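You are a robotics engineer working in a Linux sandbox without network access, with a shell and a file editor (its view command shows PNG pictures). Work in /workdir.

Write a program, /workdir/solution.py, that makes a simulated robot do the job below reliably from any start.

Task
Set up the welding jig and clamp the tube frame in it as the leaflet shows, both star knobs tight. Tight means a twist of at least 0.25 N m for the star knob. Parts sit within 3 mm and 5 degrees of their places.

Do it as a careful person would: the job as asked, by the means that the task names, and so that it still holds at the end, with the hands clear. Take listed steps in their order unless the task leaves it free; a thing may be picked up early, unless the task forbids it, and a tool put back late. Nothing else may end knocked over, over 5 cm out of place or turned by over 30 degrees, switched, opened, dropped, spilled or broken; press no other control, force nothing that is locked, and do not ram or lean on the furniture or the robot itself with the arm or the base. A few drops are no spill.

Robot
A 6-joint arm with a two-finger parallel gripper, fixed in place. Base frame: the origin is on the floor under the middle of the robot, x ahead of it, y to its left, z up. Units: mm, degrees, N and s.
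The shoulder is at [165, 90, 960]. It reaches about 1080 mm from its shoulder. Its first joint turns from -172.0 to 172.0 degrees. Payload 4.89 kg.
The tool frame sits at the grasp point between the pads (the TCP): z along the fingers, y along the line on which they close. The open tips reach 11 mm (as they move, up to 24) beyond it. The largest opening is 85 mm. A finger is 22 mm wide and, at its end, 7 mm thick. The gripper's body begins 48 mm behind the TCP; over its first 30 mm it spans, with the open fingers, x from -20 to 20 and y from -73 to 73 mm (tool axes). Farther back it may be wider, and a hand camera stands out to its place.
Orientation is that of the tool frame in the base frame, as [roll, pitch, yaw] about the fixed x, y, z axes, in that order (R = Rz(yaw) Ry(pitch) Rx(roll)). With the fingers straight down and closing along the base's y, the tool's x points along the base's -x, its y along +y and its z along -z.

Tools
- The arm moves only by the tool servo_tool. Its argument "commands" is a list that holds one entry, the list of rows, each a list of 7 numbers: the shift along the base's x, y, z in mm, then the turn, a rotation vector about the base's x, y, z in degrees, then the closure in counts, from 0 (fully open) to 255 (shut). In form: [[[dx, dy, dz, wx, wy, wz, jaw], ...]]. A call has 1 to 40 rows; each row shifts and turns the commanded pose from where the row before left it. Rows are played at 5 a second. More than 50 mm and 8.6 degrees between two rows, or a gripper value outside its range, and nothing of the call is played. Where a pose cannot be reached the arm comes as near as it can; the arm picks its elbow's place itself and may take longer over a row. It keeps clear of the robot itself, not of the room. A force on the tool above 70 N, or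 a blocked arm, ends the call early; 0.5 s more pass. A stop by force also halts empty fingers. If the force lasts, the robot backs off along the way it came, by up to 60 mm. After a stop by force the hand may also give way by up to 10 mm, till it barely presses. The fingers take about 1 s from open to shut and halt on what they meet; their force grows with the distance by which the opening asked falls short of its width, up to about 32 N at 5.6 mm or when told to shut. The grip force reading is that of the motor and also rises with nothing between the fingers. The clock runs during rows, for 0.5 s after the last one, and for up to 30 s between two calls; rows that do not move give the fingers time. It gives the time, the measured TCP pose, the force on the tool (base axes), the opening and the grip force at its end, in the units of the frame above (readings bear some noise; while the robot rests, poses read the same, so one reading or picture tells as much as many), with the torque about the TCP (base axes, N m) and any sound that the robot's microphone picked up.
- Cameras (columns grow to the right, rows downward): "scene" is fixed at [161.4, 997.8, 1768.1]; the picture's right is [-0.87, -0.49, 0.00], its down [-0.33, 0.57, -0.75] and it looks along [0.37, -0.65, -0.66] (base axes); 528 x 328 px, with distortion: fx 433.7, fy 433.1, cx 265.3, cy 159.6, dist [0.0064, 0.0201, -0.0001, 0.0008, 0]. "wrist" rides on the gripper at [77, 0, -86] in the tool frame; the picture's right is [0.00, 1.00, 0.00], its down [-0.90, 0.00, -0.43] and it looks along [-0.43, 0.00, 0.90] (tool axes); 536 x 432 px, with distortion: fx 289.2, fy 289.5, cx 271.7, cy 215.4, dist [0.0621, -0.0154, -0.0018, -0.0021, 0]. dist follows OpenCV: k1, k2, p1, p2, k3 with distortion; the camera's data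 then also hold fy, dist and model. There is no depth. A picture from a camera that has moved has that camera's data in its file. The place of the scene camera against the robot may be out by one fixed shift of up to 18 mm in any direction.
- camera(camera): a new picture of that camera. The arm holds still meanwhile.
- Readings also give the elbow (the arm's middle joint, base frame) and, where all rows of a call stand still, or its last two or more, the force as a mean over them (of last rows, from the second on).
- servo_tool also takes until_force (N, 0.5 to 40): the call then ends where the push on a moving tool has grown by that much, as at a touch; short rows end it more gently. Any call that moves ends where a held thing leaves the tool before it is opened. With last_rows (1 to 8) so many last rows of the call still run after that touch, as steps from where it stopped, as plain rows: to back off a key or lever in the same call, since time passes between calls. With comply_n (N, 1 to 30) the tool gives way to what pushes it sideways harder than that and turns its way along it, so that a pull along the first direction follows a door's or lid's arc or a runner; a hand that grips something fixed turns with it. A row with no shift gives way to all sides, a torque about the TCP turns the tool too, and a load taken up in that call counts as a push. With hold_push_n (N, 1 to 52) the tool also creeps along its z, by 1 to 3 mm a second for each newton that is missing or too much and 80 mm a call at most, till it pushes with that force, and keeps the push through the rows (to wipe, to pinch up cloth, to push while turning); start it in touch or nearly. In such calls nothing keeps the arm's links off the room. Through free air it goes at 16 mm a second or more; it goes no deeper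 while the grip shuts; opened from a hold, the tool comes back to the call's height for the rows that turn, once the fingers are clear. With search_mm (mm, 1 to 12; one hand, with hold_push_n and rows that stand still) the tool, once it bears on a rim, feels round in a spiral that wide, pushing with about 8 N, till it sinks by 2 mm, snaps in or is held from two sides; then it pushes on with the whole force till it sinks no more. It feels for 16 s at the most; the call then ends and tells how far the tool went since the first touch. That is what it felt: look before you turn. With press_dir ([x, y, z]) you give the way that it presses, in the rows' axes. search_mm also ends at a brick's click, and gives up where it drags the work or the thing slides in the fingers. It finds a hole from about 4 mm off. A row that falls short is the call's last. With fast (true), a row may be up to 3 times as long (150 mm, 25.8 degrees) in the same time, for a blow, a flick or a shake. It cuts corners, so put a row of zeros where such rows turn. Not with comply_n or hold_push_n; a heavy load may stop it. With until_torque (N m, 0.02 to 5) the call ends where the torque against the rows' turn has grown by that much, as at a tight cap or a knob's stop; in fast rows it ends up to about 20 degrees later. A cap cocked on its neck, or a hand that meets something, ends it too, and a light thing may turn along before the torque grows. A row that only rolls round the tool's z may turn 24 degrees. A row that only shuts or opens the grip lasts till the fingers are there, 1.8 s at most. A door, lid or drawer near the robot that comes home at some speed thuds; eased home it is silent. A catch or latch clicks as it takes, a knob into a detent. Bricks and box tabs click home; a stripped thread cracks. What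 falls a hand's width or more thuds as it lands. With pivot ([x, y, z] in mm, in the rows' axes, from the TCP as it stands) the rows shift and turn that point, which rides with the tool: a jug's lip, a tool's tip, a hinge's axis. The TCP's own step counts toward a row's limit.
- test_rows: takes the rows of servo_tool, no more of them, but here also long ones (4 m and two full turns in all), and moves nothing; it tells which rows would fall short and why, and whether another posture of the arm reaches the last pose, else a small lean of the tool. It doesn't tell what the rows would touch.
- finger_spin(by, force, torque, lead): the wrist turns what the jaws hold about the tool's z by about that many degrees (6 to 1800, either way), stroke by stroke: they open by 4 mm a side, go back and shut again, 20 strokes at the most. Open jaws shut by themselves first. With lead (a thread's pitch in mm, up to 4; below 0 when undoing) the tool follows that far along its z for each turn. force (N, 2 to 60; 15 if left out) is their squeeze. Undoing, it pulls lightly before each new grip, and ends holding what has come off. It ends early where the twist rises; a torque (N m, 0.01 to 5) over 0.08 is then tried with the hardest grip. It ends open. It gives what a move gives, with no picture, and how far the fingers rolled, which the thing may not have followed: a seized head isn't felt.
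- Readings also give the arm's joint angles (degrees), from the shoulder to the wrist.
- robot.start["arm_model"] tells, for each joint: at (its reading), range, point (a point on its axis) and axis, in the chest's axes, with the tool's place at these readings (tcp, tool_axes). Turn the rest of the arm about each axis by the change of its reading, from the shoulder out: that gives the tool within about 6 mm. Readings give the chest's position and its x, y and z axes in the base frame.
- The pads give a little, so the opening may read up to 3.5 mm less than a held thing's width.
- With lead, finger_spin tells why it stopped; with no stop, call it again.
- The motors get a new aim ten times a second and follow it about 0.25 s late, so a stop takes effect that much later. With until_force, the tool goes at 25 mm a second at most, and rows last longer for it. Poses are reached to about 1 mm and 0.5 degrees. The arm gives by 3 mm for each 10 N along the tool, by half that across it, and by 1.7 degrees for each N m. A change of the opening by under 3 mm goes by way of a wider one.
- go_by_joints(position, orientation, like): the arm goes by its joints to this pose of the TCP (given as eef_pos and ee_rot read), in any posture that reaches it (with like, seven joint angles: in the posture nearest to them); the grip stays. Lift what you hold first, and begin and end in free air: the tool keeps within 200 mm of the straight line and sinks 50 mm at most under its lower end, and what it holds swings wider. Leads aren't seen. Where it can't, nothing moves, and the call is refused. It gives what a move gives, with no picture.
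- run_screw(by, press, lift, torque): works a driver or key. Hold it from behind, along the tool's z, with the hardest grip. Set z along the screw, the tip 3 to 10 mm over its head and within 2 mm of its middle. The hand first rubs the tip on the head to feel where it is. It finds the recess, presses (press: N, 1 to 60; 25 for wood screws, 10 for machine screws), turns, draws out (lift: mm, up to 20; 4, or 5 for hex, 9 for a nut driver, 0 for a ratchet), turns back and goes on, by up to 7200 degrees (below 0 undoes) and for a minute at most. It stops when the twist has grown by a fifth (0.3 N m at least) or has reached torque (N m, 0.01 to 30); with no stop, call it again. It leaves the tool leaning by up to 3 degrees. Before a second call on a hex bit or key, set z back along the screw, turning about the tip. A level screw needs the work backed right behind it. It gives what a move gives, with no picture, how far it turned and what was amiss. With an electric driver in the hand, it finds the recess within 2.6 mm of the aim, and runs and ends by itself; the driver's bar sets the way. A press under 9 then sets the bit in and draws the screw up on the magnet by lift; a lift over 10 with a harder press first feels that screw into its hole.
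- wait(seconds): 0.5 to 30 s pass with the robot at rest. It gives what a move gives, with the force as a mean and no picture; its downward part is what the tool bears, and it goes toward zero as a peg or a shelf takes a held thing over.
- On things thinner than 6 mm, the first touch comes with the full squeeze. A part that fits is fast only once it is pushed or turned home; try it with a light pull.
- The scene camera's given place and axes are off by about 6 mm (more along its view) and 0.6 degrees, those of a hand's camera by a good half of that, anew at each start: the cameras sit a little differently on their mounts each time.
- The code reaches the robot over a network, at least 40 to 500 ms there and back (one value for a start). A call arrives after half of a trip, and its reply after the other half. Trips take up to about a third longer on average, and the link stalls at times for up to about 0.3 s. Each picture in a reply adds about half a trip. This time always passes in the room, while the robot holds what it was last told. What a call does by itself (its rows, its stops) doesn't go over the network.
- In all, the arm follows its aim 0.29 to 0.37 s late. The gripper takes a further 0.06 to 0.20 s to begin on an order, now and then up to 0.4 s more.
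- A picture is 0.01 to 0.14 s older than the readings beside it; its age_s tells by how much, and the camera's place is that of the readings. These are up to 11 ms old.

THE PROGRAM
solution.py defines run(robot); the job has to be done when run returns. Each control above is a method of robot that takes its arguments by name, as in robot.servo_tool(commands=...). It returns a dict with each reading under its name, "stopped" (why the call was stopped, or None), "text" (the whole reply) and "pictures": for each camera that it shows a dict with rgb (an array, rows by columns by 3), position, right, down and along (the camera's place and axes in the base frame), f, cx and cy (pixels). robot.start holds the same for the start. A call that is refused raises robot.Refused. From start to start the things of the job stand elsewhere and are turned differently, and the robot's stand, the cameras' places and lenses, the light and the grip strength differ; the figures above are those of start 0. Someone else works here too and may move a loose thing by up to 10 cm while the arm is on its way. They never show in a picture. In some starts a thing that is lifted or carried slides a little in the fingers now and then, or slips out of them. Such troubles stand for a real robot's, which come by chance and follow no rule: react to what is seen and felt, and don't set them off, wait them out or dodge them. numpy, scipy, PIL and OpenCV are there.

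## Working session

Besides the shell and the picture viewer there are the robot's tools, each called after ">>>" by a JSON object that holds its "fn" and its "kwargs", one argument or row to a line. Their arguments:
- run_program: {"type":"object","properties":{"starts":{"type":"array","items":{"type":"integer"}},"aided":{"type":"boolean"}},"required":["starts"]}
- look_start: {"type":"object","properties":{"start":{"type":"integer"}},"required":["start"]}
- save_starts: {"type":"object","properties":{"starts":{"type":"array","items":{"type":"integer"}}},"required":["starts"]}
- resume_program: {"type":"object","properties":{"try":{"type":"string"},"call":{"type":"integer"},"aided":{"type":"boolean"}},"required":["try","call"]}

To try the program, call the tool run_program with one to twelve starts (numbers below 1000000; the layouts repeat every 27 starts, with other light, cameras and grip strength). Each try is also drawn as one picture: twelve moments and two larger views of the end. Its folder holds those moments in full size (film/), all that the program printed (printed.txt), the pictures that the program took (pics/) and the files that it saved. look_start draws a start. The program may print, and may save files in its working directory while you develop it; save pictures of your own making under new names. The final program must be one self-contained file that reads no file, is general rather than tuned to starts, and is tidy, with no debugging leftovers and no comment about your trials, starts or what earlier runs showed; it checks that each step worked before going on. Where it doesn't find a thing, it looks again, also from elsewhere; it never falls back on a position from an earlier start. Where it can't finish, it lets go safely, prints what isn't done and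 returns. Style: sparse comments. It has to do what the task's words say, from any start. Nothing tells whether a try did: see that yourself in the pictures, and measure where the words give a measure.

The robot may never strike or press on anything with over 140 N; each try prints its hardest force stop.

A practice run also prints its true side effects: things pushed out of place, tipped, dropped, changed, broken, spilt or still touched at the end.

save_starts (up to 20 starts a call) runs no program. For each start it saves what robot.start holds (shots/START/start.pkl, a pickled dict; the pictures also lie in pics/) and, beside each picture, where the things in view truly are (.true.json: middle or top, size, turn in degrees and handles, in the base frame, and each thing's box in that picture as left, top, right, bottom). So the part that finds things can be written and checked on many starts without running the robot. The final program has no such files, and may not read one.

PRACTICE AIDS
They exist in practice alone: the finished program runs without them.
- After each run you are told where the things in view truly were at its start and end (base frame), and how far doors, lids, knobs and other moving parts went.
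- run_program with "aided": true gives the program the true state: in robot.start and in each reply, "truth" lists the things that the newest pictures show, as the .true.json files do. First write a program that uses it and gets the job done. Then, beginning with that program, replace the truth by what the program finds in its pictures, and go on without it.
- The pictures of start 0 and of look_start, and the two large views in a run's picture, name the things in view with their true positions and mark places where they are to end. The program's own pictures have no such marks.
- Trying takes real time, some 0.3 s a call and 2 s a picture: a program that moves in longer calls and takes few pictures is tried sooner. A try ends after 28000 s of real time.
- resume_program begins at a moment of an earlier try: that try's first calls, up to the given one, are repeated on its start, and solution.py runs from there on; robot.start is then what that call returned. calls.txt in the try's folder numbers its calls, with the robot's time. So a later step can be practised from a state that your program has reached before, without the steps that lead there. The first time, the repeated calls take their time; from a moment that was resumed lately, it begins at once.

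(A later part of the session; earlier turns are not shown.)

```bash
cd /workdir && sed -n 135,370p src/d_find.py; cat src/e_bench.py
```

```text
    def crispness(self, thing):
        """The share of the thing's visible contours that lies on edges of the pictures."""
        hits = count = 0.0
        for view in self.showing(thing):
            points, pixels, normals = thing.contours(view)
            offset, weight = self.edges(view, points, pixels, normals, 3.0)
            hits += weight @ np.exp(-0.5 * (offset / 1.2) ** 2)
            count += np.sum(self.visible(view, points) & view.sees(pixels - 4 * normals) & view.sees(pixels + 4 * normals))
        return hits / (count + 10)

    def transitions(self, colour):
        def measure(view, points, pixels, normals, reach):
            steps = np.arange(-reach - 2.0, reach + 2.01, 0.5)
            values = view.sample(self.maps[view][colour], pixels[:, None] + normals[:, None] * steps[None, :, None])
            drop = -ndimage.gaussian_filter1d(values, 2.0, axis=1, order=1)
            best = 4 + np.argmax((drop * np.exp(-0.3 * (steps / reach) ** 2))[:, 4:-4], 1)
            rows = np.arange(len(pixels))
            inner, outer = values[rows, best - 4], values[rows, best + 4]
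            window = np.maximum(drop[rows[:, None], best[:, None] + np.arange(-3, 4)], 1e-6) ** 2
            offset = steps[best] + 0.5 * (window @ np.arange(-3, 4)) / window.sum(1)
            return offset, np.clip(np.minimum(inner, -outer) * 2, 0, 1) * self.visible(view, points)
        return measure

    def judge(self, thing):
        """How well the outline fits (0 to 1), how much of it the best view shows, and the area it explains."""
        good = counted = shown = gain = 0.0
        for view in self.showing(thing):
            values = self.maps[view][thing.kind.colour]
            points, pixels, normals = thing.outline(view)
            size = np.sort(thing.kind.high - thing.kind.low)[1] * view.focal[0] / np.linalg.norm(thing.centre - view.pose.p)
            margin = np.clip(size / 9, 2.0, 4.0)
            inner, outer = view.sample(values, pixels - 0.9 * margin * normals), view.sample(values, pixels + 1.2 * margin * normals)
            known = (np.abs(inner) > 0.01) & (np.abs(outer) > 0.01) & self.visible(view, points)
            crisp = sharp_edges(view, points, pixels, normals, 2.0)[1] > 0.2 if thing.kind is BARREL else True
            good += np.sum(known & (inner > 0) & (outer < 0) & crisp)
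            counted += known.sum()
            shown = max(shown, known.mean())
            core = thing.pose(thing.kind.core)
            gain += np.mean(view.sample(values, view.project(core)) * self.visible(view, core)) * view.draw(thing.blocks()).sum()
        return good / max(counted, 1) * (0.7 if thing.kind is KNOB and not self.cap_agrees(thing) else 1), shown, gain

    def cap_agrees(self, knob):
        """Whether the knob's red cap shows just where this pose has it facing a camera."""
        votes = 0.0
        for view in self.showing(knob):
            facing = unit(view.pose.p - knob.centre) @ knob.pose.R[:, 2]
            end = knob.pose([[0, 0, KNOB.height * (facing > 0)]])
            votes += facing * view.sample(self.maps[view]["red"], view.project(end))[0] * (abs(facing) > 0.35)
        return votes >= 0

    def guess(self, view, pixel, kind, rest, floor, sunk):
        """The pose of this kind, in this rest on this level, that best covers the patch round the pixel."""
        points = kind.core @ rest.T
        lift = floor - sunk - (kind.corners @ rest[2]).min()
        span = kind.high - kind.low
        long_side = np.argmax(span) if kind.period else 2
        along = np.linspace(-0.45, 0.45, int(span[long_side] / 7) + 2)
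        spine = (kind.middle + np.outer(along, span * np.eye(3)[long_side])) @ rest.T
        period = kind.period if rest[2, 2] > 0.98 else 360.0 if kind.period or rest[2, 2] > -0.98 else 0.0
        yaws = np.arange(0, max(period, 1), 4.0 if span.max() > 100 else 15.0)
        spins = Rotation.from_rotvec(np.outer(yaws, UP), degrees=True).as_matrix()
        hits = view.on_level(np.tile(pixel, (len(spine), 1)), lift + spine[:, 2])
        origins = hits[None] - np.einsum("yij,sj->ysi", spins, spine)
        above = points[:, 2] + lift >= floor
        clouds = (origins[:, :, None] + np.einsum("yij,pj->ypi", spins, points)[:, None]).reshape(-1, len(points), 3)
        cover = lambda v, which: v.sample(self.maps[v][kind.colour], v.project(clouds[which])) * above
        leaders = np.argsort(-cover(view, slice(None)).sum(1))[:120]
        votes = np.hstack([cover(v, leaders) for v in self.views if v is view or v.frames(clouds[leaders[0]]).any()])
        best = np.argmax(votes.sum(1))
        yaw, place = np.unravel_index(leaders[best], origins.shape[:2])
        return Thing(kind, Pose(origins[yaw, place], spins[yaw] @ rest), votes[best].sum() / (np.abs(votes[best]).sum() + 1))

    def fit(self, thing, reaches=(10, 6, 4, 2.5)):
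        """Fits the thing to the colour patches; returns how much it is worth as an explanation of them."""
        views = self.showing(thing)
        if views:
            freedoms = np.eye(6) if thing.askew and len(views) > 1 else resting_freedoms(thing)
            align(thing, views, freedoms, self.transitions(thing.kind.colour), reaches, swell=True)
        thing.quality, shown, gain = self.judge(thing)
        sound = thing.quality > 0.6 and shown > 0.4 and thing.bottom > self.bench.table - 3
        return gain * thing.quality ** 2 if sound else 0.0

    def snap(self, thing, reaches=(4, 3, 2)):
        """A copy of the thing that is fitted to the edges; its quality tells how well."""
        trial, views = Thing(thing.kind, thing.pose, askew=thing.askew), self.showing(thing)
        if views:
            freedoms = np.eye(6) if thing.askew and len(views) > 1 else resting_freedoms(thing)
            align(trial, views, freedoms, self.edges, reaches, 0.2, Thing.contours)
            trial.quality = self.crispness(trial)
        return trial

    def seek(self, thing):
        """The resting pose near this one in which the thing's contours best follow the edges."""
        twists = np.pad(box(*[np.arange(-7.5, 8, 1.5)] * 2, (0,)), ((0, 0), (0, 3)))
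        lying = abs(thing.pose.R[2, 2]) < 0.9 and thing.kind.height < 30
        yaws = (0,) if thing.kind.long else range(0, 360, 20) if lying else range(0, 60, 15) if thing.kind is KNOB else (0,)
        options = []
        for yaw in yaws:
            turned = Thing(thing.kind, twisted(thing.pose, thing.centre, yaw * np.eye(6)[5]))
            scores = sum((edge_scores(view, turned, twists, Thing.contours) for view in self.showing(thing)), np.zeros(len(twists)))
            options.append((scores.max(), turned.pose.moved(twists[np.argmax(scores), :3])))
        return self.snap(Thing(thing.kind, max(options, key=lambda option: option[0])[1]))

    def guesses(self, view, pixel, kind, thorough):
        """Poses in which this kind may be resting at the pixel."""
        floors = self.bench.floors(view, pixel, [thing for thing in self.known if thorough and thing.kind.colour and thing.kind.long])
        rests = kind.rests if thorough else kind.rests[:2 if kind in (STOP, LOCATOR) else 1]
        ways = list(itertools.product(rests, floors, [0.0]))
        if kind in (STOP, LOCATOR):
            ways += [(kind.rests[0], floor, SHANK) for floor in self.bench.floors(view, pixel)[1:]]
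        for rest, floor, sunk in ways:
            thing = self.guess(view, pixel, kind, rest, floor, sunk)
            if thing.quality > 0.15 and self.bench.bears(thing, floor):
                if kind.period == 360 or abs(rest[2, 2]) < 0.5 and kind in ONE_WAY_UP:
                    yield Thing(kind, twisted(thing.pose, thing.centre, 180.0 * np.eye(6)[5]))
                yield thing

    def identify(self, view, pixel, radius, kinds, lost):
        """The thing that best explains the patch of this radius (mm) round the pixel, or None."""
        guesses = []
        for kind in kinds:
            sides = np.sort(kind.high - kind.low)
            if 0.22 * sides[0] < radius < 1.2 * sides[1] and view.sample(self.maps[view][kind.colour], [pixel])[0] > 0:
                guesses += self.guesses(view, pixel, kind, kind in lost)
        fits = [Thing(guess.kind, guess.pose) for guess in guesses]
        worths = [self.fit(thing) * (1.0 if thing.upright or thing.kind.long else 0.85) for thing in fits]
        best = fits[np.argmax(worths)] if max(worths, default=0) > 0 else None
        if best and best.quality > 0.9 and best.bottom < self.bench.table + 2 and best.kind is not BARREL:
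            return best
        options = [self.seek(guess) for guess in guesses if guess.kind in lost]
        options += [self.snap(thing) for thing in fits if thing.kind in lost or thing is best]
        for thing in sorted((thing for thing in fits if thing.kind in lost), key=lambda thing: -self.judge(thing)[2])[:4]:
            trial = Thing(thing.kind, thing.pose, askew=True)
            self.fit(trial, (14, 10, 10, 6, 4, 2.5))
            options.append(self.snap(trial, (6, 6, 4, 3, 2)))
        for thing in sorted((thing for thing in options if thing.kind in lost), key=lambda thing: -thing.quality)[:3]:
            options.append(self.snap(Thing(thing.kind, thing.pose, askew=True), (6, 6, 4, 3, 2)))
        ranked = [(self.merit(thing), thing) for thing in options if thing.quality > 0.45]
        merit, thing = max(ranked, key=lambda option: option[0], default=(0, None))
        return thing if merit > 0 else best if best and best.quality > 0.85 else None

    def merit(self, thing):
        """How much a thing that was fitted to the edges is worth as an explanation of the pictures."""
        agreement, shown, gain = self.judge(thing)
        sound = agreement > 0.3 and (shown > 0.25 or thing.quality > 0.66) and thing.bottom > self.bench.table - 3
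        if sound and (thing.askew or thing.kind.long or not thing.upright):
            gap = min(other.gap(thing.cloud()) for other in self.known)
            sound = gap > -6 and (gap < 6 or thing.bottom < self.bench.table + 3)
        return np.sqrt(max(gain, 0) * agreement) * (thing.quality - 0.06 * thing.askew) ** 3 * sound

    def patches(self, colours):
        """(radius in mm, view, pixel, colour) of the middles of all patches, the well seen ones first."""
        found = []
        for view, colour in itertools.product(self.views, colours):
            mask = cv2.morphologyEx((self.maps[view][colour] > 0).astype(np.uint8), cv2.MORPH_CLOSE, np.ones((3, 3)))
            depth = cv2.distanceTransform(np.pad(mask, 1), cv2.DIST_L2, 5)[1:-1, 1:-1]
            peaks = np.argwhere((depth == ndimage.maximum_filter(depth, 15)) & (depth > 2.4))
            taken = []
            for row, column in peaks:
                if all(np.hypot(row - r, column - c) > 12 for r, c in taken):
                    taken.append((row, column))
                    pixel = np.array([column, row], float)
                    distance = np.linalg.norm(view.on_level([pixel], self.bench.table + 15)[0] - view.pose.p)
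                    found.append((depth[row, column] * distance / view.focal[0], distance, view, pixel, colour))
        return sorted(found, key=lambda patch: -patch[0] / patch[1])

    def ring_score(self, view, centres):
        """How clearly each centre is a dark bore in a lighter brown ring."""
        shade = np.log(view.rgb.mean(2) + 4.0)
        around = view.project(centres[:, None] + ring(9.0, 0, 12))
        inside = view.sample(shade, view.project(centres[:, None] + ring(3.5, 0, 6))).mean(1)
        brown = np.mean(view.sample(self.maps[view]["brown"], around) > 0, 1) > 0.7
        seen = np.all(view.sees(around), 1)
        return np.where(brown & seen, view.sample(shade, around).min(1) - inside, 0)

    def standing_barrels(self, patches):
        """Barrels on end differ little from the wood, so they are known by their bore."""
        barrels = []
        for _, _, view, pixel, colour in patches:
            for floor in self.bench.floors(view, pixel) if colour == "rust" else ():
                centres = view.on_level([pixel], floor + 22) + box(*[np.arange(-12, 12.1, 1.5)] * 2, (0,))
                score = self.ring_score(view, centres)
                barrel = Thing(BARREL, Pose(centres[np.argmax(score)] - 22 * UP), 1.0)
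                if score.max() > 0.3 and self.bench.bears(barrel, floor):
                    top = barrel.pose(22 * UP) + box(*[np.arange(-3, 3.1, 1.5)] * 2, (0,))
                    scores = {v: self.ring_score(v, top).max() for v in self.showing(barrel)}
                    views = [v for v in scores if scores[v] > 0.3]
                    rim = barrel.pose(ring(10, 22))
                    doubts = [v for v in scores if v not in views and v.sees(v.project(rim)).all() and self.visible(v, rim).all()]
                    if max(scores.values(), default=0) > 0.6 and len(doubts) <= len(views):
                        align(barrel, views, resting_freedoms(barrel), sharp_edges, (3, 2), contour=Thing.rims)
                        barrels.append(barrel)
                        self.explain(barrel)
        return barrels

    def confirm(self, thing, least):
        """Refits a thing that was seen before; False if the pictures show that it is no longer there."""
        if thing.kind is BARREL and thing.upright:
            top = thing.pose(22 * UP) + box(*[np.arange(-4, 4.1, 1.0)] * 2, (0,))
            views = [v for v in self.views if self.visible(v, thing.pose(ring(14, 22))).all()
                     and np.all(v.sample(self.maps[v]["brown"], v.project(thing.pose(ring(14, 22)))) != 0)]
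            good = [v for v in views if self.ring_score(v, top).max() > 0.25]
            if good:
                thing.pose = Pose(top[np.argmax(self.ring_score(good[-1], top))] - 22 * UP)
                align(thing, good, resting_freedoms(thing), sharp_edges, (3, 2), contour=Thing.rims)
            return bool(good) or not views
        trial = Thing(thing.kind, thing.pose, askew=thing.askew)
        if self.judge(trial)[1] < 0.5:
            return True
        fitted = self.fit(trial, (5, 3, 2)) > 0
        if trial.quality < 0.9:
            snapped = self.snap(thing)
            if snapped.quality > least - 0.12 and self.judge(snapped)[2] > 0:
                thing.pose = snapped.pose if snapped.quality > 0.5 else thing.pose
                return True
        if fitted and self.judge(trial)[1] > 0.8:
            thing.pose = trial.pose
        return trial.quality > least

    def find(self, kinds, lost=()):
        """Things of these kinds that the pictures show. Lost ones may have come to rest in any way."""
        patches, lost = self.patches({kind.colour for kind in kinds} - {"knob"}), list(lost)
        things = self.standing_barrels(patches) if BARREL in kinds else []
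        for radius, _, view, pixel, colour in sorted(patches, key=lambda patch: patch[4] == "rust"):
            if view.sample(self.maps[view][colour], [pixel])[0] > 0 and (BARREL in lost or colour != "rust"):
                thing = self.identify(view, pixel, radius, [k for k in kinds if k.colour == colour or k is KNOB], lost)
                if thing:
                    things.append(thing)
                    self.explain(thing)
                    if thing.kind in lost and thing.quality > 0.7:
                        lost.remove(thing.kind)
        return things

class Bench:
    """What is known of the work place: the fixed things, the loose parts and the parts already mounted."""

    def __init__(self, jig, wood):
        self.jig, self.wood = jig, wood
        self.table = jig.p[2] - PLATE_HEIGHT
        self.top, self.plate = Thing(BENCH_TOP, jig), Thing(PLATE, jig)
        self.studs = [Thing(STUD, jig @ Pose(hole_at(name))) for name in STUDS]
        self.solids = [self.plate]
        self.rack = self.leaflet = None
        self.loose, self.mounted, self.unknown = [], [], []

    def markings(self, view):
        """Masks of the pixels that look at the plate's holes and at its labels."""
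        back = self.jig.inverse()
        eye, rays = back(view.pose.p), view.sight @ back.R.T
        x, y = (eye[i] - eye[2] * rays[..., i] / np.minimum(rays[..., 2], -1e-3) for i in (0, 1))
        off_row, off_column = np.abs(wrap(x, PITCH)), np.abs(wrap(y, PITCH))
        labels = (x < 14 - PLATE_HALF[0]) & (off_column < 7) | (y > PLATE_HALF[1] - 14) & (off_row < 7)
        return np.hypot(off_row, off_column) < HOLE_RADIUS + 3, labels

    def evidence(self, view):
        """For each colour, a map from -1 (surely not such a part) to 1, with 0 where the picture can't tell."""
        maps = colour_evidence(view, self.wood)
        colour = cv2.GaussianBlur(view.rgb, (0, 0), 0.8) + 4.0
        shade, warmth = np.log(colour.mean(2)), np.log(colour[..., 0] / colour[..., 2])
        plate = view.cover([self.plate])
        on_plate = cv2.dilate(plate, np.ones((3, 3))) > 0
        if on_plate.any():
            holes, labels = self.markings(view)
            parts = view.draw([block for thing in self.mounted if thing.kind.long for block in thing.blocks()])
            bare = (plate * view.clear > parts) & ~holes & (maps["steel"] > 0)
            warmer = warmth - np.median(warmth[bare] if bare.any() else warmth)
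            brighter = (stand_out(shade, bare) - 0.25) / 0.15
            steel = np.maximum.reduce([brighter * ~labels, (warmer - 0.035) / 0.02 * ~holes, -0.5 * ~holes])
            knob = np.maximum(np.minimum((warmer - 0.07) / 0.04, maps["knob"]), -0.5) * ~holes
            maps["rust"][on_plate] = -np.maximum.reduce([maps[name] for name in ("steel", "red", "brass", "blue")])[on_plate]
            maps["steel"][on_plate] = np.minimum(maps["steel"], steel)[on_plate]
            maps["knob"][on_plate] = np.maximum(maps["red"], knob)[on_plate]
            maps["brass"] += cv2.erode(plate, np.ones((5, 5)))
        rack = view.cover([self.rack]) if self.rack else np.zeros(0)
        if rack.any():
            edged = cv2.dilate(rack, np.ones((5, 5))) > 0
            maps["rust"][edged] = -1
            maps["steel"][edged] = np.minimum(maps["steel"], np.maximum((shade - np.median(shade[edged]) - 0.33) / 0.15, -0.5))[edged]
            maps["brass"] += 2 * cv2.erode(rack, np.ones((5, 5)))
        unclear = (view.cover([self.top]) == 0) | (view.sight[..., 2] > -0.5)
        for name in ("steel", "knob", "blue", "rust"):
            maps[name][unclear] = 0
        unknown = view.draw([stud.blocks()[0] for stud in self.studs if view.frames(stud.cloud()).any()])
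        unknown = cv2.dilate(unknown | view.cover([self.leaflet]), np.ones((7, 7))) | (1 - view.clear)
        return {name: np.clip(values, -1, 1) * (1 - unknown) for name, values in maps.items()}

    def floors(self, view, pixel, supports=()):
        """Heights on which a thing seen at this pixel may rest, the bench top first."""
        tops = [thing.top for thing in self.solids + list(supports) if thing.covers(view.on_level([pixel], thing.top + 10)[0], 15)]
        return [self.table] + [top for i, top in enumerate(tops) if all(abs(top - other) > 2 for other in tops[:i])]

    def bears(self, thing, floor):
        """Whether something can hold this thing up at that level."""
        if all(floor != level for level in [self.table] + [solid.top for solid in self.solids]):
            return True
        for solid in self.solids:
            if solid.covers(thing.centre, 0 if floor > self.table else -26):
                return floor == solid.top
        return floor == self.table and self.top.covers(thing.centre)

    def observe(self, views, focus=None, thorough=True):
        """Brings the list of loose parts up to date with these pictures; returns the parts that are new."""
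        finder = Finder(self, views, self.mounted)
        distance = lambda thing: min(np.linalg.norm(thing.centre - view.pose.p) for view in views)
        for thing in sorted(self.loose, key=distance):
            if distance(thing) > 360 and thing is not focus or finder.confirm(thing, 0.6 if thing is focus else 0.4):
                finder.explain(thing)
            else:
                self.loose.remove(thing)
        found = finder.find(KINDS, [kind for kind in KINDS for _ in range(self.lacks(kind) * thorough)])
        for thing in sorted(found, key=lambda thing: -thing.quality):
            if self.lacks(thing.kind) or thing.quality > 0.85 and distance(thing) < 360:
                self.loose.append(thing)
        return [thing for thing in found if thing in self.loose]

    def lacks(self, kind):
        """How many parts of this kind are not accounted for."""
        return max(len(PLACES[kind]) - sum(thing.kind is kind for thing in self.loose + self.mounted), 0)

    def on_jig(self, thing):
        return thing.bottom > self.table + 8 and self.plate.covers(thing.centre, 30)

    def things(self):
        return self.solids + self.studs + [self.leaflet] + self.mounted + self.loose + self.unknown

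    def find_leaflet(self, view):
        """Places the leaflet by its lower edge and sides, where bright paper meets the bench top."""
        steel = np.clip(colour_evidence(view, self.wood)["steel"], -1, 1)
        shade = view.rgb.mean(2)
        paper = np.where(shade > 0.9 * np.median(shade[(steel < 0) & (view.clear > 0)]), steel, np.minimum(steel, 0))
        paper = cv2.GaussianBlur(paper * view.clear, (0, 0), 1.0)
        slope = turn(Y, 31) @ UP
        foot = np.outer(np.linspace(-205, 205, 24), Y)
        inner = np.vstack([foot + 6 * slope] + [np.outer(np.linspace(10, 70, 6), slope) + s * 209 * Y for s in (-1, 1)])
        outer = np.vstack([foot - 6 * X] + [np.outer(np.linspace(10, 70, 6), slope) + s * 223 * Y for s in (-1, 1)])
        best, places = None, box(np.arange(140, 400, 4.0), np.arange(-240, 240, 6.0), (-PLATE_HEIGHT,))
        for yaw in np.arange(-35, 35.1, 1.5):
            score = sum(sign * view.sample(paper, view.project(self.jig(places[:, None] + points @ turn(UP, yaw).T))).mean(1)
                        for sign, points in ((0.5, inner), (-0.5, outer)))
            if best is None or score.max() > best.quality:
                best = Thing(LEAFLET, self.jig @ Pose(places[np.argmax(score)], turn(UP, yaw)), score.max())
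        return best
```

```bash
cd /workdir && ls && wc -l src/*.py && cat src/q_job.py
```

```text
build.py
data
dev.py
devtail.py
ed.py
exp_survey.py
explib.py
exptail.py
geo.py
lint.py
par.sh
pics
runs
sheet.py
shots
solution.py
src
start0
summ.py
t1.py
t10.py
t11.py
t12.py
t13.py
t14.py
t15.py
t16.py
t17.py
t18.py
t19.py
t2.py
t20.py
t21.py
t22.py
t23.py
t24.py
t25.py
t26.py
t27.py
t28.py
t29.py
t3.py
t30.py
t31.py
t32.py
t33.py
t34.py
t35.py
t36.py
t37.py
t38.py
t39.py
t4.py
t40.py
t41.py
t42.py
t43.py
t44.py
t45.py
t46.py
t47.py
t48.py
t5.py
t50.py
t51.py
t52.py
t53.py
t54.py
t55.py
t56.py
t6.py
t7.py
t8.py
t9.py
tl.sh
tmp
   238 src/a_base.py
   110 src/b_plate.py
   195 src/c_kinds.py
   366 src/d_find.py
   110 src/e_bench.py
    61 src/f_match.py
   170 src/m_arm.py
   305 src/n_plan.py
    71 src/o_survey.py
   207 src/p_job.py
   241 src/q_job.py
    15 src/z_run.py
  2089 total


class Job(Handler):
    """Mounts the parts in the leaflet's order and checks each of them."""

    def __init__(self, arm, bench):
        super().__init__(arm, bench)
        self.goals = {}
        self.unchecked = {}

    def open_places(self):
        return [(kind, place) for kind, places in PLACES.items() for place in places
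                if not any(place is taken for taken in self.goals.values())]

    def aim_load(self, plan, slides):
        """Measures how the load sits in the fingers; returns the tool's pose that brings it to the plan's goal."""
        self.check_hold()
        view = self.arm.look()
        if self.held.kind not in TUBES:
            self.held.pose = seat_in_fingers(self.held, view, slides)
        return self.put(plan).moved(jig_offset(view, self.bench.jig))

    def feel_in(self, tool):
        """Works a part that has caught on an edge down into its place; returns by how much it stops short."""
        arm = self.arm
        arm.play([arm.aim] * 3, hold_push_n=10, search_mm=4, press_dir=[0, 0, -1])
        arm.aim = arm.pose
        arm.move(Pose(np.r_[arm.pose.p[:2], tool.p[2] - 12], tool.R), step=2.5, until_force=8)
        self.check_hold()
        return arm.pose.p[2] - tool.p[2]

    def insert(self, plan):
        """Brings the load down into its hole, over its pin or between its stops."""
        kind, gripped = self.held.kind, self.held.pose
        bored = kind not in TUBES + (KNOB,)
        entered = ENTRY[KNOB] + 8 if kind is KNOB else min(ENTRY[kind] - 7, 18)
        for attempt in range(4):
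            self.held.pose = gripped
            self.travel(plan.put.moved((ENTRY[kind] + 20) * UP))
            tool = self.aim_load(plan, slides=attempt != 1)
            if not self.planner.wrist_clear(tool):
                continue
            short = self.lower(tool, ENTRY[kind] + 2, 12)
            if short > 2 and bored:
                short = self.feel_in(tool)
            if short < (4 if bored and attempt < 2 else entered):
                return tool
            self.arm.go(tool.moved((ENTRY[kind] + 20) * UP), step=5)
        raise Trouble(f"the {kind.name} does not go into its place")

    def tighten(self, tool):
        """Screws the knob down; whether it took the full twist."""
        for _ in range(4):
            why = self.arm.spin(1800, force=15, torque=TWIST) or ""
            if "torque asked for" in why or self.arm.pose.p[2] < tool.p[2] - 3:
                break
        return "torque asked for" in why

    def over(self, thing, other_side=False):
        """A pose from which the camera has a clear view of a mounted part."""
        yaws = heading(thing.pose.R[:, 0]) + np.array([0, 180]) if thing.kind.long else self.arm.facing(thing.centre) + np.array([0, 100])
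        tools = sorted((Pose(thing.centre + 15 * UP, tool_axes(yaw)) for yaw in yaws), key=lambda tool: abs(self.arm.roll(tool)))
        tool = tools[1] if other_side and self.arm.reaches(tools[1]) else tools[0]
        return self.overview(tool) if thing.kind.long else self.planner.raised(self.planner.standoff(tool, 100), None)

    def measure(self, thing):
        """Corrects a mounted part's pose from a new picture; False if it isn't there."""
        self.arm.set_opening(85)
        for other_side in (False, True):
            self.travel(self.over(thing, other_side))
            view = self.arm.look()
            offset = jig_offset(view, self.bench.jig)
            seen = Thing(thing.kind, thing.pose.moved(offset))
            if seat_on_jig(seen, view) > 0.55:
                thing.pose = seen.pose.moved(-offset)
                return True
        return False

    def errors(self, thing):
        """How far, in mm and degrees, a mounted part is from its place."""
        goal = self.bench.jig @ self.goals[thing]
        swing = wrap(heading(thing.pose.R[:, 0]) - heading(goal.R[:, 0]), 180) * thing.kind.long
        return np.linalg.norm(np.maximum(thing.pose.p - goal.p, [-np.inf, -np.inf, 0])), abs(swing)

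    def nudge(self, thing):
        """Grips a part that sits near its place and moves it home."""
        arm, goal = self.arm, self.bench.jig @ self.goals[thing]
        plan = self.planner.correction(thing, goal @ Pose(0.3 * Y) if thing.kind in TUBES else goal)
        if plan and self.grip(thing, plan):
            tool = self.put(plan)
            if thing.kind.long:
                arm.move(tool, step=2, until_force=10)
                arm.settle(tool, 0.5)
            else:
                self.feel_in(tool)
            self.withdraw(plan.open_to_leave)
            thing.pose = goal

    def true_up(self, thing, within):
        """Checks a mounted part and corrects it. One that can't be corrected is marked to come off again."""
        clamped = thing.kind in (LONG_TUBE, CLAMP) and any(
            other.kind is KNOB and np.hypot(*(other.centre - thing.centre)[:2]) < 95 for other in self.bench.mounted)
        slacks = (1,) if clamped or thing.kind is KNOB else (0, 0.3, 0.6, 1)
        for slack in slacks:
            if not self.measure(thing):
                self.forget(thing)
                raise Trouble(f"the {thing.kind.name} is not at its place")
            distance, swing = self.errors(thing)
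            if distance < within + slack * (2.8 - within) and swing < 2.5 + 2 * slack:
                del self.unchecked[thing]
                return
            if slack < slacks[-1]:
                self.nudge(thing)
        thing.askew = True
        raise Trouble(f"the {thing.kind.name} does not sit in its place")

    def enter(self, thing, place):
        """Counts a part as mounted, pending its check."""
        self.bench.mounted.append(thing)
        self.goals[thing] = place
        self.unchecked[thing] = 1.2 if thing.kind in TUBES else 1.6

    def forget(self, thing):
        self.bench.mounted.remove(thing)
        del self.goals[thing]
        self.unchecked.pop(thing, None)
        self.last_seen[thing.kind] = thing.centre

    def doubt_frame(self):
        """Has the tubes and clamps checked anew before the work goes on."""
        for thing in self.bench.mounted:
            if thing.kind.long:
                self.unchecked.setdefault(thing, 1.8)

    def mount(self, kind, place):
        goal = self.bench.jig @ place
        first = goal @ ROOMY[kind] if kind in TUBES else goal
        plan = self.take(self.choose(kind, first), first)
        tool = self.insert(plan)
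        thing = Thing(kind, first, askew=kind is KNOB and not self.tighten(tool))
        self.enter(thing, place)
        if kind in (SHORT_TUBE, BARREL, WASHER, KNOB) and all(other is not kind for other, _ in self.open_places()):
            self.doubt_frame()
        self.withdraw(plan.open_to_leave + 6 * (kind is KNOB))
        if thing.askew:
            raise Trouble("the star knob does not get tight")

    def take_off(self, thing):
        """Takes a mounted part out of the jig and leaves it on the bench top."""
        arm, plan = self.arm, self.planner.correction(thing, thing.pose)
        if not plan:
            raise Trouble(f"there is no room to take off the {thing.kind.name}")
        if not self.grip(thing, plan):
            self.forget(thing)
            raise Trouble(f"the fingers missed the {thing.kind.name}")
        thing.askew = True
        if thing.kind is KNOB and not any("come off" in (arm.spin(-1800, force=30, torque=3 * TWIST) or "") for _ in range(4)):
            self.withdraw(plan.open_to_pick)
            raise Trouble("the star knob does not come off")
        self.forget(thing)
        self.park()

    def misfits(self, strays):
        """The mounted parts that sit wrong or hem in a stray, and all that the leaflet puts on after these or a missing one."""
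        mounted = self.bench.mounted
        wrong = [thing for thing in mounted
                 if thing.askew or thing.kind is CLAMP and any(thing.gap(stray.cloud(), 30) < 30 for stray in strays)]
        kinds = [kind for kind, _ in self.open_places()] + [thing.kind for thing in wrong]
        first = min(map(KINDS.index, kinds), default=len(KINDS))
        return [thing for thing in mounted if thing in wrong or KINDS.index(thing.kind) > first]

    def advance(self):
        """Takes the next step: clears the jig of what doesn't belong there, checks a part or mounts one."""
        strays = [thing for thing in self.bench.loose if self.bench.on_jig(thing)]
        misfits = self.misfits(strays)
        if strays:
            self.doubt_frame()
        if strays and self.free(strays):
            return
        if misfits:
            self.take_off(max(misfits, key=lambda thing: KINDS.index(thing.kind)))
        elif strays:
            self.drag(strays[0])
            raise Trouble(f"the {strays[0].kind.name} is caught in the jig")
        elif self.unchecked:
            self.true_up(*next(iter(self.unchecked.items())))
        else:
            self.mount(*self.open_places()[0])

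    def reclaim(self, kind, place):
        """Counts a lost part as mounted if it has dropped into this place: it must show there and fill the fingers."""
        thing = Thing(kind, self.bench.jig @ place, askew=kind is KNOB)
        plan = self.measure(thing) and self.planner.correction(thing, thing.pose)
        if plan and self.grip(thing, plan):
            self.enter(thing, place)
            self.withdraw(plan.open_to_leave)

    def recount(self):
        """After a part is lost at the jig: is the frame still in place, and has the part dropped into its own?"""
        self.doubt_frame()
        for thing in list(self.unchecked):
            if not self.measure(thing):
                self.forget(thing)
        for kind, place in self.open_places():
            if self.bench.lacks(kind) and np.hypot(*(self.last_seen.get(kind, np.inf) - self.bench.jig(place.p))[:2]) < 20:
                self.reclaim(kind, place)

    def recover(self):
        """Frees the hand and finds again what has gone astray."""
        self.empty_hand()
        if any(self.bench.lacks(kind) and self.bench.plate.covers(spot, 60) for kind, spot in self.last_seen.items()):
            self.recount()
        while self.last_seen:
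            kind = next(iter(self.last_seen))
            self.search(kind)
            del self.last_seen[kind]

    def do(self):
        """Works through the leaflet; returns why it had to give up, or None."""
        mishaps, shaken, most = [], False, 0
        for _ in range(250):
            try:
                if shaken:
                    self.recover()
                shaken = False
                if not self.open_places() and not self.unchecked:
                    return None
                self.advance()
            except (Trouble, ValueError) as trouble:
                mishaps, shaken = mishaps + [trouble], True
                if len(mishaps) > 12 or sum(isinstance(mishap, Missing) for mishap in mishaps) > 1:
                    return trouble
            if len(self.goals) > most and not self.unchecked:
                mishaps, most = [], len(self.goals)
        return Trouble("the work makes no headway")

    def stand_clear(self):
        """Leaves any load on the bench and lifts the hand away from the work."""
        self.empty_hand()
        self.arm.set_opening(85)
        self.travel(Pose(self.bench.jig([-40, 0, 260]), tool_axes(self.arm.facing(self.bench.jig.p))))
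```

```bash
cd /workdir && cat src/p_job.py
```

```text
# Where a tube is first set down, seen from its place: off its stops and clear of the other tubes' ends.
ROOMY = {LONG_TUBE: Pose(-2.5 * Y), SHORT_TUBE: Pose(np.array([-11.6, 5.6, 0]), turn(UP, -8))}
TWIST = 0.45
FAR_SPOTS = ((330, -330), (330, -580), (100, -640), (-120, -620), (-130, -120), (-130, 120), (-120, 620), (100, 620),
             (330, 560), (330, 320), (220, 120), (220, -120))


class Handler:
    """Finds, takes, carries and sets down the loose parts."""

    def __init__(self, arm, bench):
        self.arm, self.bench = arm, bench
        self.planner = Planner(arm, bench)
        self.held = None
        self.width = 0.0
        self.last_seen = {}

    def travel(self, goal):
        self.arm.go(*self.planner.way(goal, self.held), step=20 if self.held else 45)

    def overview(self, tool):
        """A pose over this grip from which a long part shows from end to end."""
        return self.planner.raised(Pose(tool([45, 0, -185]), tool.R), None)

    def pictures(self, spots, *how):
        self.arm.set_opening(85)
        return survey(self.arm, self.bench.jig, self.travel, self.planner.roomy, spots, *how)

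    def study(self, thing):
        """Forgets how a thing lies and works that out anew, from three sides."""
        spot = self.bench.jig.inverse()(thing.centre)[:2]
        self.last_seen[thing.kind] = thing.centre
        views = [view for swing, steepest in ((70, 32), (-70, 32), (0, 8))
                 for view in self.pictures([spot], 320 if thing.kind.long else 250, swing, steepest)]
        if views:
            self.bench.loose = [other for other in self.bench.loose if other is not thing]
            self.bench.observe(views)

    def search(self, kind):
        """Looks for a missing part: first round where it was last, then all over the bench."""
        bench = self.bench
        spot = bench.jig.inverse()(self.last_seen.get(kind, bench.jig.p))[:2]
        around = np.clip(spot + ring(140, 0, 5)[:, :2], (-130, -600), (330, 600))
        for spots, *how in (([spot], 360), (around, 300), (SURVEY_SPOTS, 390), (FAR_SPOTS, 330), (SURVEY_SPOTS, 330, 70, 26)):
            views = self.pictures(spots, *how) if bench.lacks(kind) else []
            for thing in bench.observe(views) if views else ():
                if thing.kind is kind and thing in bench.loose:
                    self.study(thing)

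    def inspect(self, thing, pose):
        self.arm.set_opening(85)
        self.travel(pose)
        self.last_seen[thing.kind] = thing.centre
        new = self.bench.observe([self.arm.look()], focus=thing)
        if thing not in self.bench.loose:
            for other in new:
                if other.kind is thing.kind and other in self.bench.loose:
                    self.study(other)
            raise Trouble(f"the {thing.kind.name} is no longer where it was")

    def take(self, thing, goal, rough=False):
        """Looks at the thing from close by and grips it in a way that suits the goal; returns that plan."""
        planner = self.planner
        plan = planner.plan(thing, goal, rough)
        if plan and thing.kind.long:
            self.inspect(thing, self.overview(plan.pick))
            plan = planner.plan(thing, goal, rough)
        if plan:
            self.inspect(thing, planner.standoff(plan.pick))
            plan = planner.plan(thing, goal, rough)
        if not plan:
            raise Trouble(f"there is no room to grip the {thing.kind.name}")
        if not self.grip(thing, plan):
            self.study(thing)
            raise Trouble(f"the fingers missed the {thing.kind.name}")
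        self.bench.loose.remove(thing)
        return plan

    def grip(self, thing, plan):
        """Closes the fingers on the thing; False, with the hand drawn back, if that fails."""
        arm, standoff = self.arm, self.planner.standoff(plan.pick)
        arm.set_opening(plan.open_to_pick)
        if np.linalg.norm(arm.aim.p - standoff.p) > 25 or np.linalg.norm(turn_between(arm.aim.R, standoff.R)) > 10:
            self.travel(standoff)
        else:
            arm.play(arm.route([standoff]), rest=2)
        blocked = arm.move(plan.pick, step=5, until_force=6) and (plan.pick.p - arm.pose.p) @ plan.pick.R[:, 2] > 3
        if not blocked:
            arm.settle(plan.pick, 0.8)
            arm.fingers(0)
        if blocked or abs(arm.opening - plan.grip.width) > 4.5:
            self.planner.failed.append(plan.pick)
            self.withdraw(plan.open_to_pick)
            return False
        nominal = plan.grip.tool.inverse()
        measured = arm.pose.inverse() @ plan.pick @ nominal
        self.held = Thing(thing.kind, Pose(np.array([measured.p[0], nominal.p[1], measured.p[2]]), nominal.R))
        self.width = arm.opening
        return True

    def withdraw(self, opening):
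        arm = self.arm
        arm.fingers(opening)
        self.held = None
        arm.go(self.planner.standoff(arm.aim, 30), step=10)
        arm.go(self.planner.standoff(arm.aim, 45), step=25)

    def holding(self):
        return self.held is not None and self.arm.opening > 0.6 * self.width

    def check_hold(self):
        if not self.holding():
            raise Trouble(f"the {self.held.kind.name} has left the fingers")

    def put(self, plan):
        return plan.put @ plan.grip.tool.inverse() @ self.held.pose.inverse()

    def lower(self, tool, above, beyond):
        """Lowers the load till it bears; returns by how much it stops short of this pose."""
        if not self.arm.move(tool.moved(above * UP), step=10, until_force=8):
            self.arm.settle(tool.moved(above * UP), 0.4)
            self.arm.move(tool.moved(-beyond * UP), step=2.5, until_force=8)
        self.check_hold()
        return self.arm.pose.p[2] - tool.p[2]

    def set_down(self, plan):
        """Leaves the load on the bench top; returns it as a loose thing."""
        self.travel(plan.put.moved(30 * UP))
        self.check_hold()
        thing = Thing(self.held.kind, plan.put @ plan.grip.tool.inverse())
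        if self.lower(self.put(plan), 6, 20) > 12:
            self.bench.unknown.append(thing)
            raise Trouble(f"something is in the way where the {thing.kind.name} was to stand")
        self.withdraw(plan.open_to_leave)
        self.bench.loose.append(thing)
        return thing

    def shift(self, thing, place):
        """Puts a loose thing down at another place on the bench."""
        self.study(self.set_down(self.take(thing, place, rough=True)))

    def park(self):
        """Leaves the load, as it is held now, on a free part of the bench top."""
        self.arm.go(self.planner.raised(self.arm.aim, self.held), step=10)
        self.check_hold()
        plan = self.planner.parking(self.held, self.width)
        if not plan:
            raise Trouble(f"there is no room to put down the {self.held.kind.name}")
        self.study(self.set_down(plan))

    def drag(self, thing):
        """Presses the finger tips on a thing that can't be gripped and draws it away from what hems it in."""
        arm, planner = self.arm, self.planner
        tool, shift = planner.dragging(thing) or (None, None)
        if not tool:
            raise Trouble(f"the {thing.kind.name} is out of the fingers' reach")
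        arm.set_opening(0)
        self.travel(planner.standoff(tool))
        arm.move(planner.standoff(tool, -8), step=4, until_force=4)
        arm.go(arm.aim.moved(-2 * UP))
        if arm.move(arm.aim.moved(shift), step=2.5, until_force=10):
            arm.go(arm.aim.moved(-2 * unit(shift)))
        self.withdraw(0)
        self.study(thing)

    def free(self, things, goal=None):
        """Shifts one of these things toward being ready for the goal, or a neighbour out of its way; whether it could."""
        gaps = {other: min(thing.gap(other.cloud(), 50) for thing in things) for other in self.bench.loose if other not in things}
        for thing in things + sorted((other for other in gaps if gaps[other] < 50), key=gaps.get):
            place = self.planner.stopover(thing, goal if thing in things else None)
            if place:
                self.shift(thing, place)
                return True
        return False

    def choose(self, kind, goal):
        """A part of this kind that can go to the goal in one grip. If none can, one is made ready."""
        planner, bench = self.planner, self.bench
        for _ in range(8):
            if all(thing.kind is not kind for thing in bench.loose):
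                self.search(kind)
            things = sorted((thing for thing in bench.loose if thing.kind is kind),
                            key=lambda thing: (not thing.upright, np.linalg.norm(thing.centre - self.arm.base)))
            if not things:
                raise Missing(f"no {kind.name} is to be seen")
            askew = [thing for thing in bench.loose if thing.askew]
            plans = [(plan.cost + np.linalg.norm(thing.centre - goal.p) / 500, thing) for thing in things
                     for plan in [planner.plan(thing, goal, limit=6)] if plan]
            place = askew and planner.stopover(askew[0])
            if place:
                self.shift(askew[0], place)
            elif plans:
                return min(plans, key=lambda option: option[0])[1]
            elif not self.free(things, goal):
                self.drag(things[0])
        raise Trouble(f"no {kind.name} can be gripped")

    def empty_hand(self):
        """Puts down the load, or notes where it left the fingers."""
        if self.holding():
            self.park()
        elif self.held:
            self.last_seen[self.held.kind], self.held = self.arm.pose(self.held.centre), None
            self.arm.fingers(self.width + 5)
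            self.arm.wait(2.0)
```

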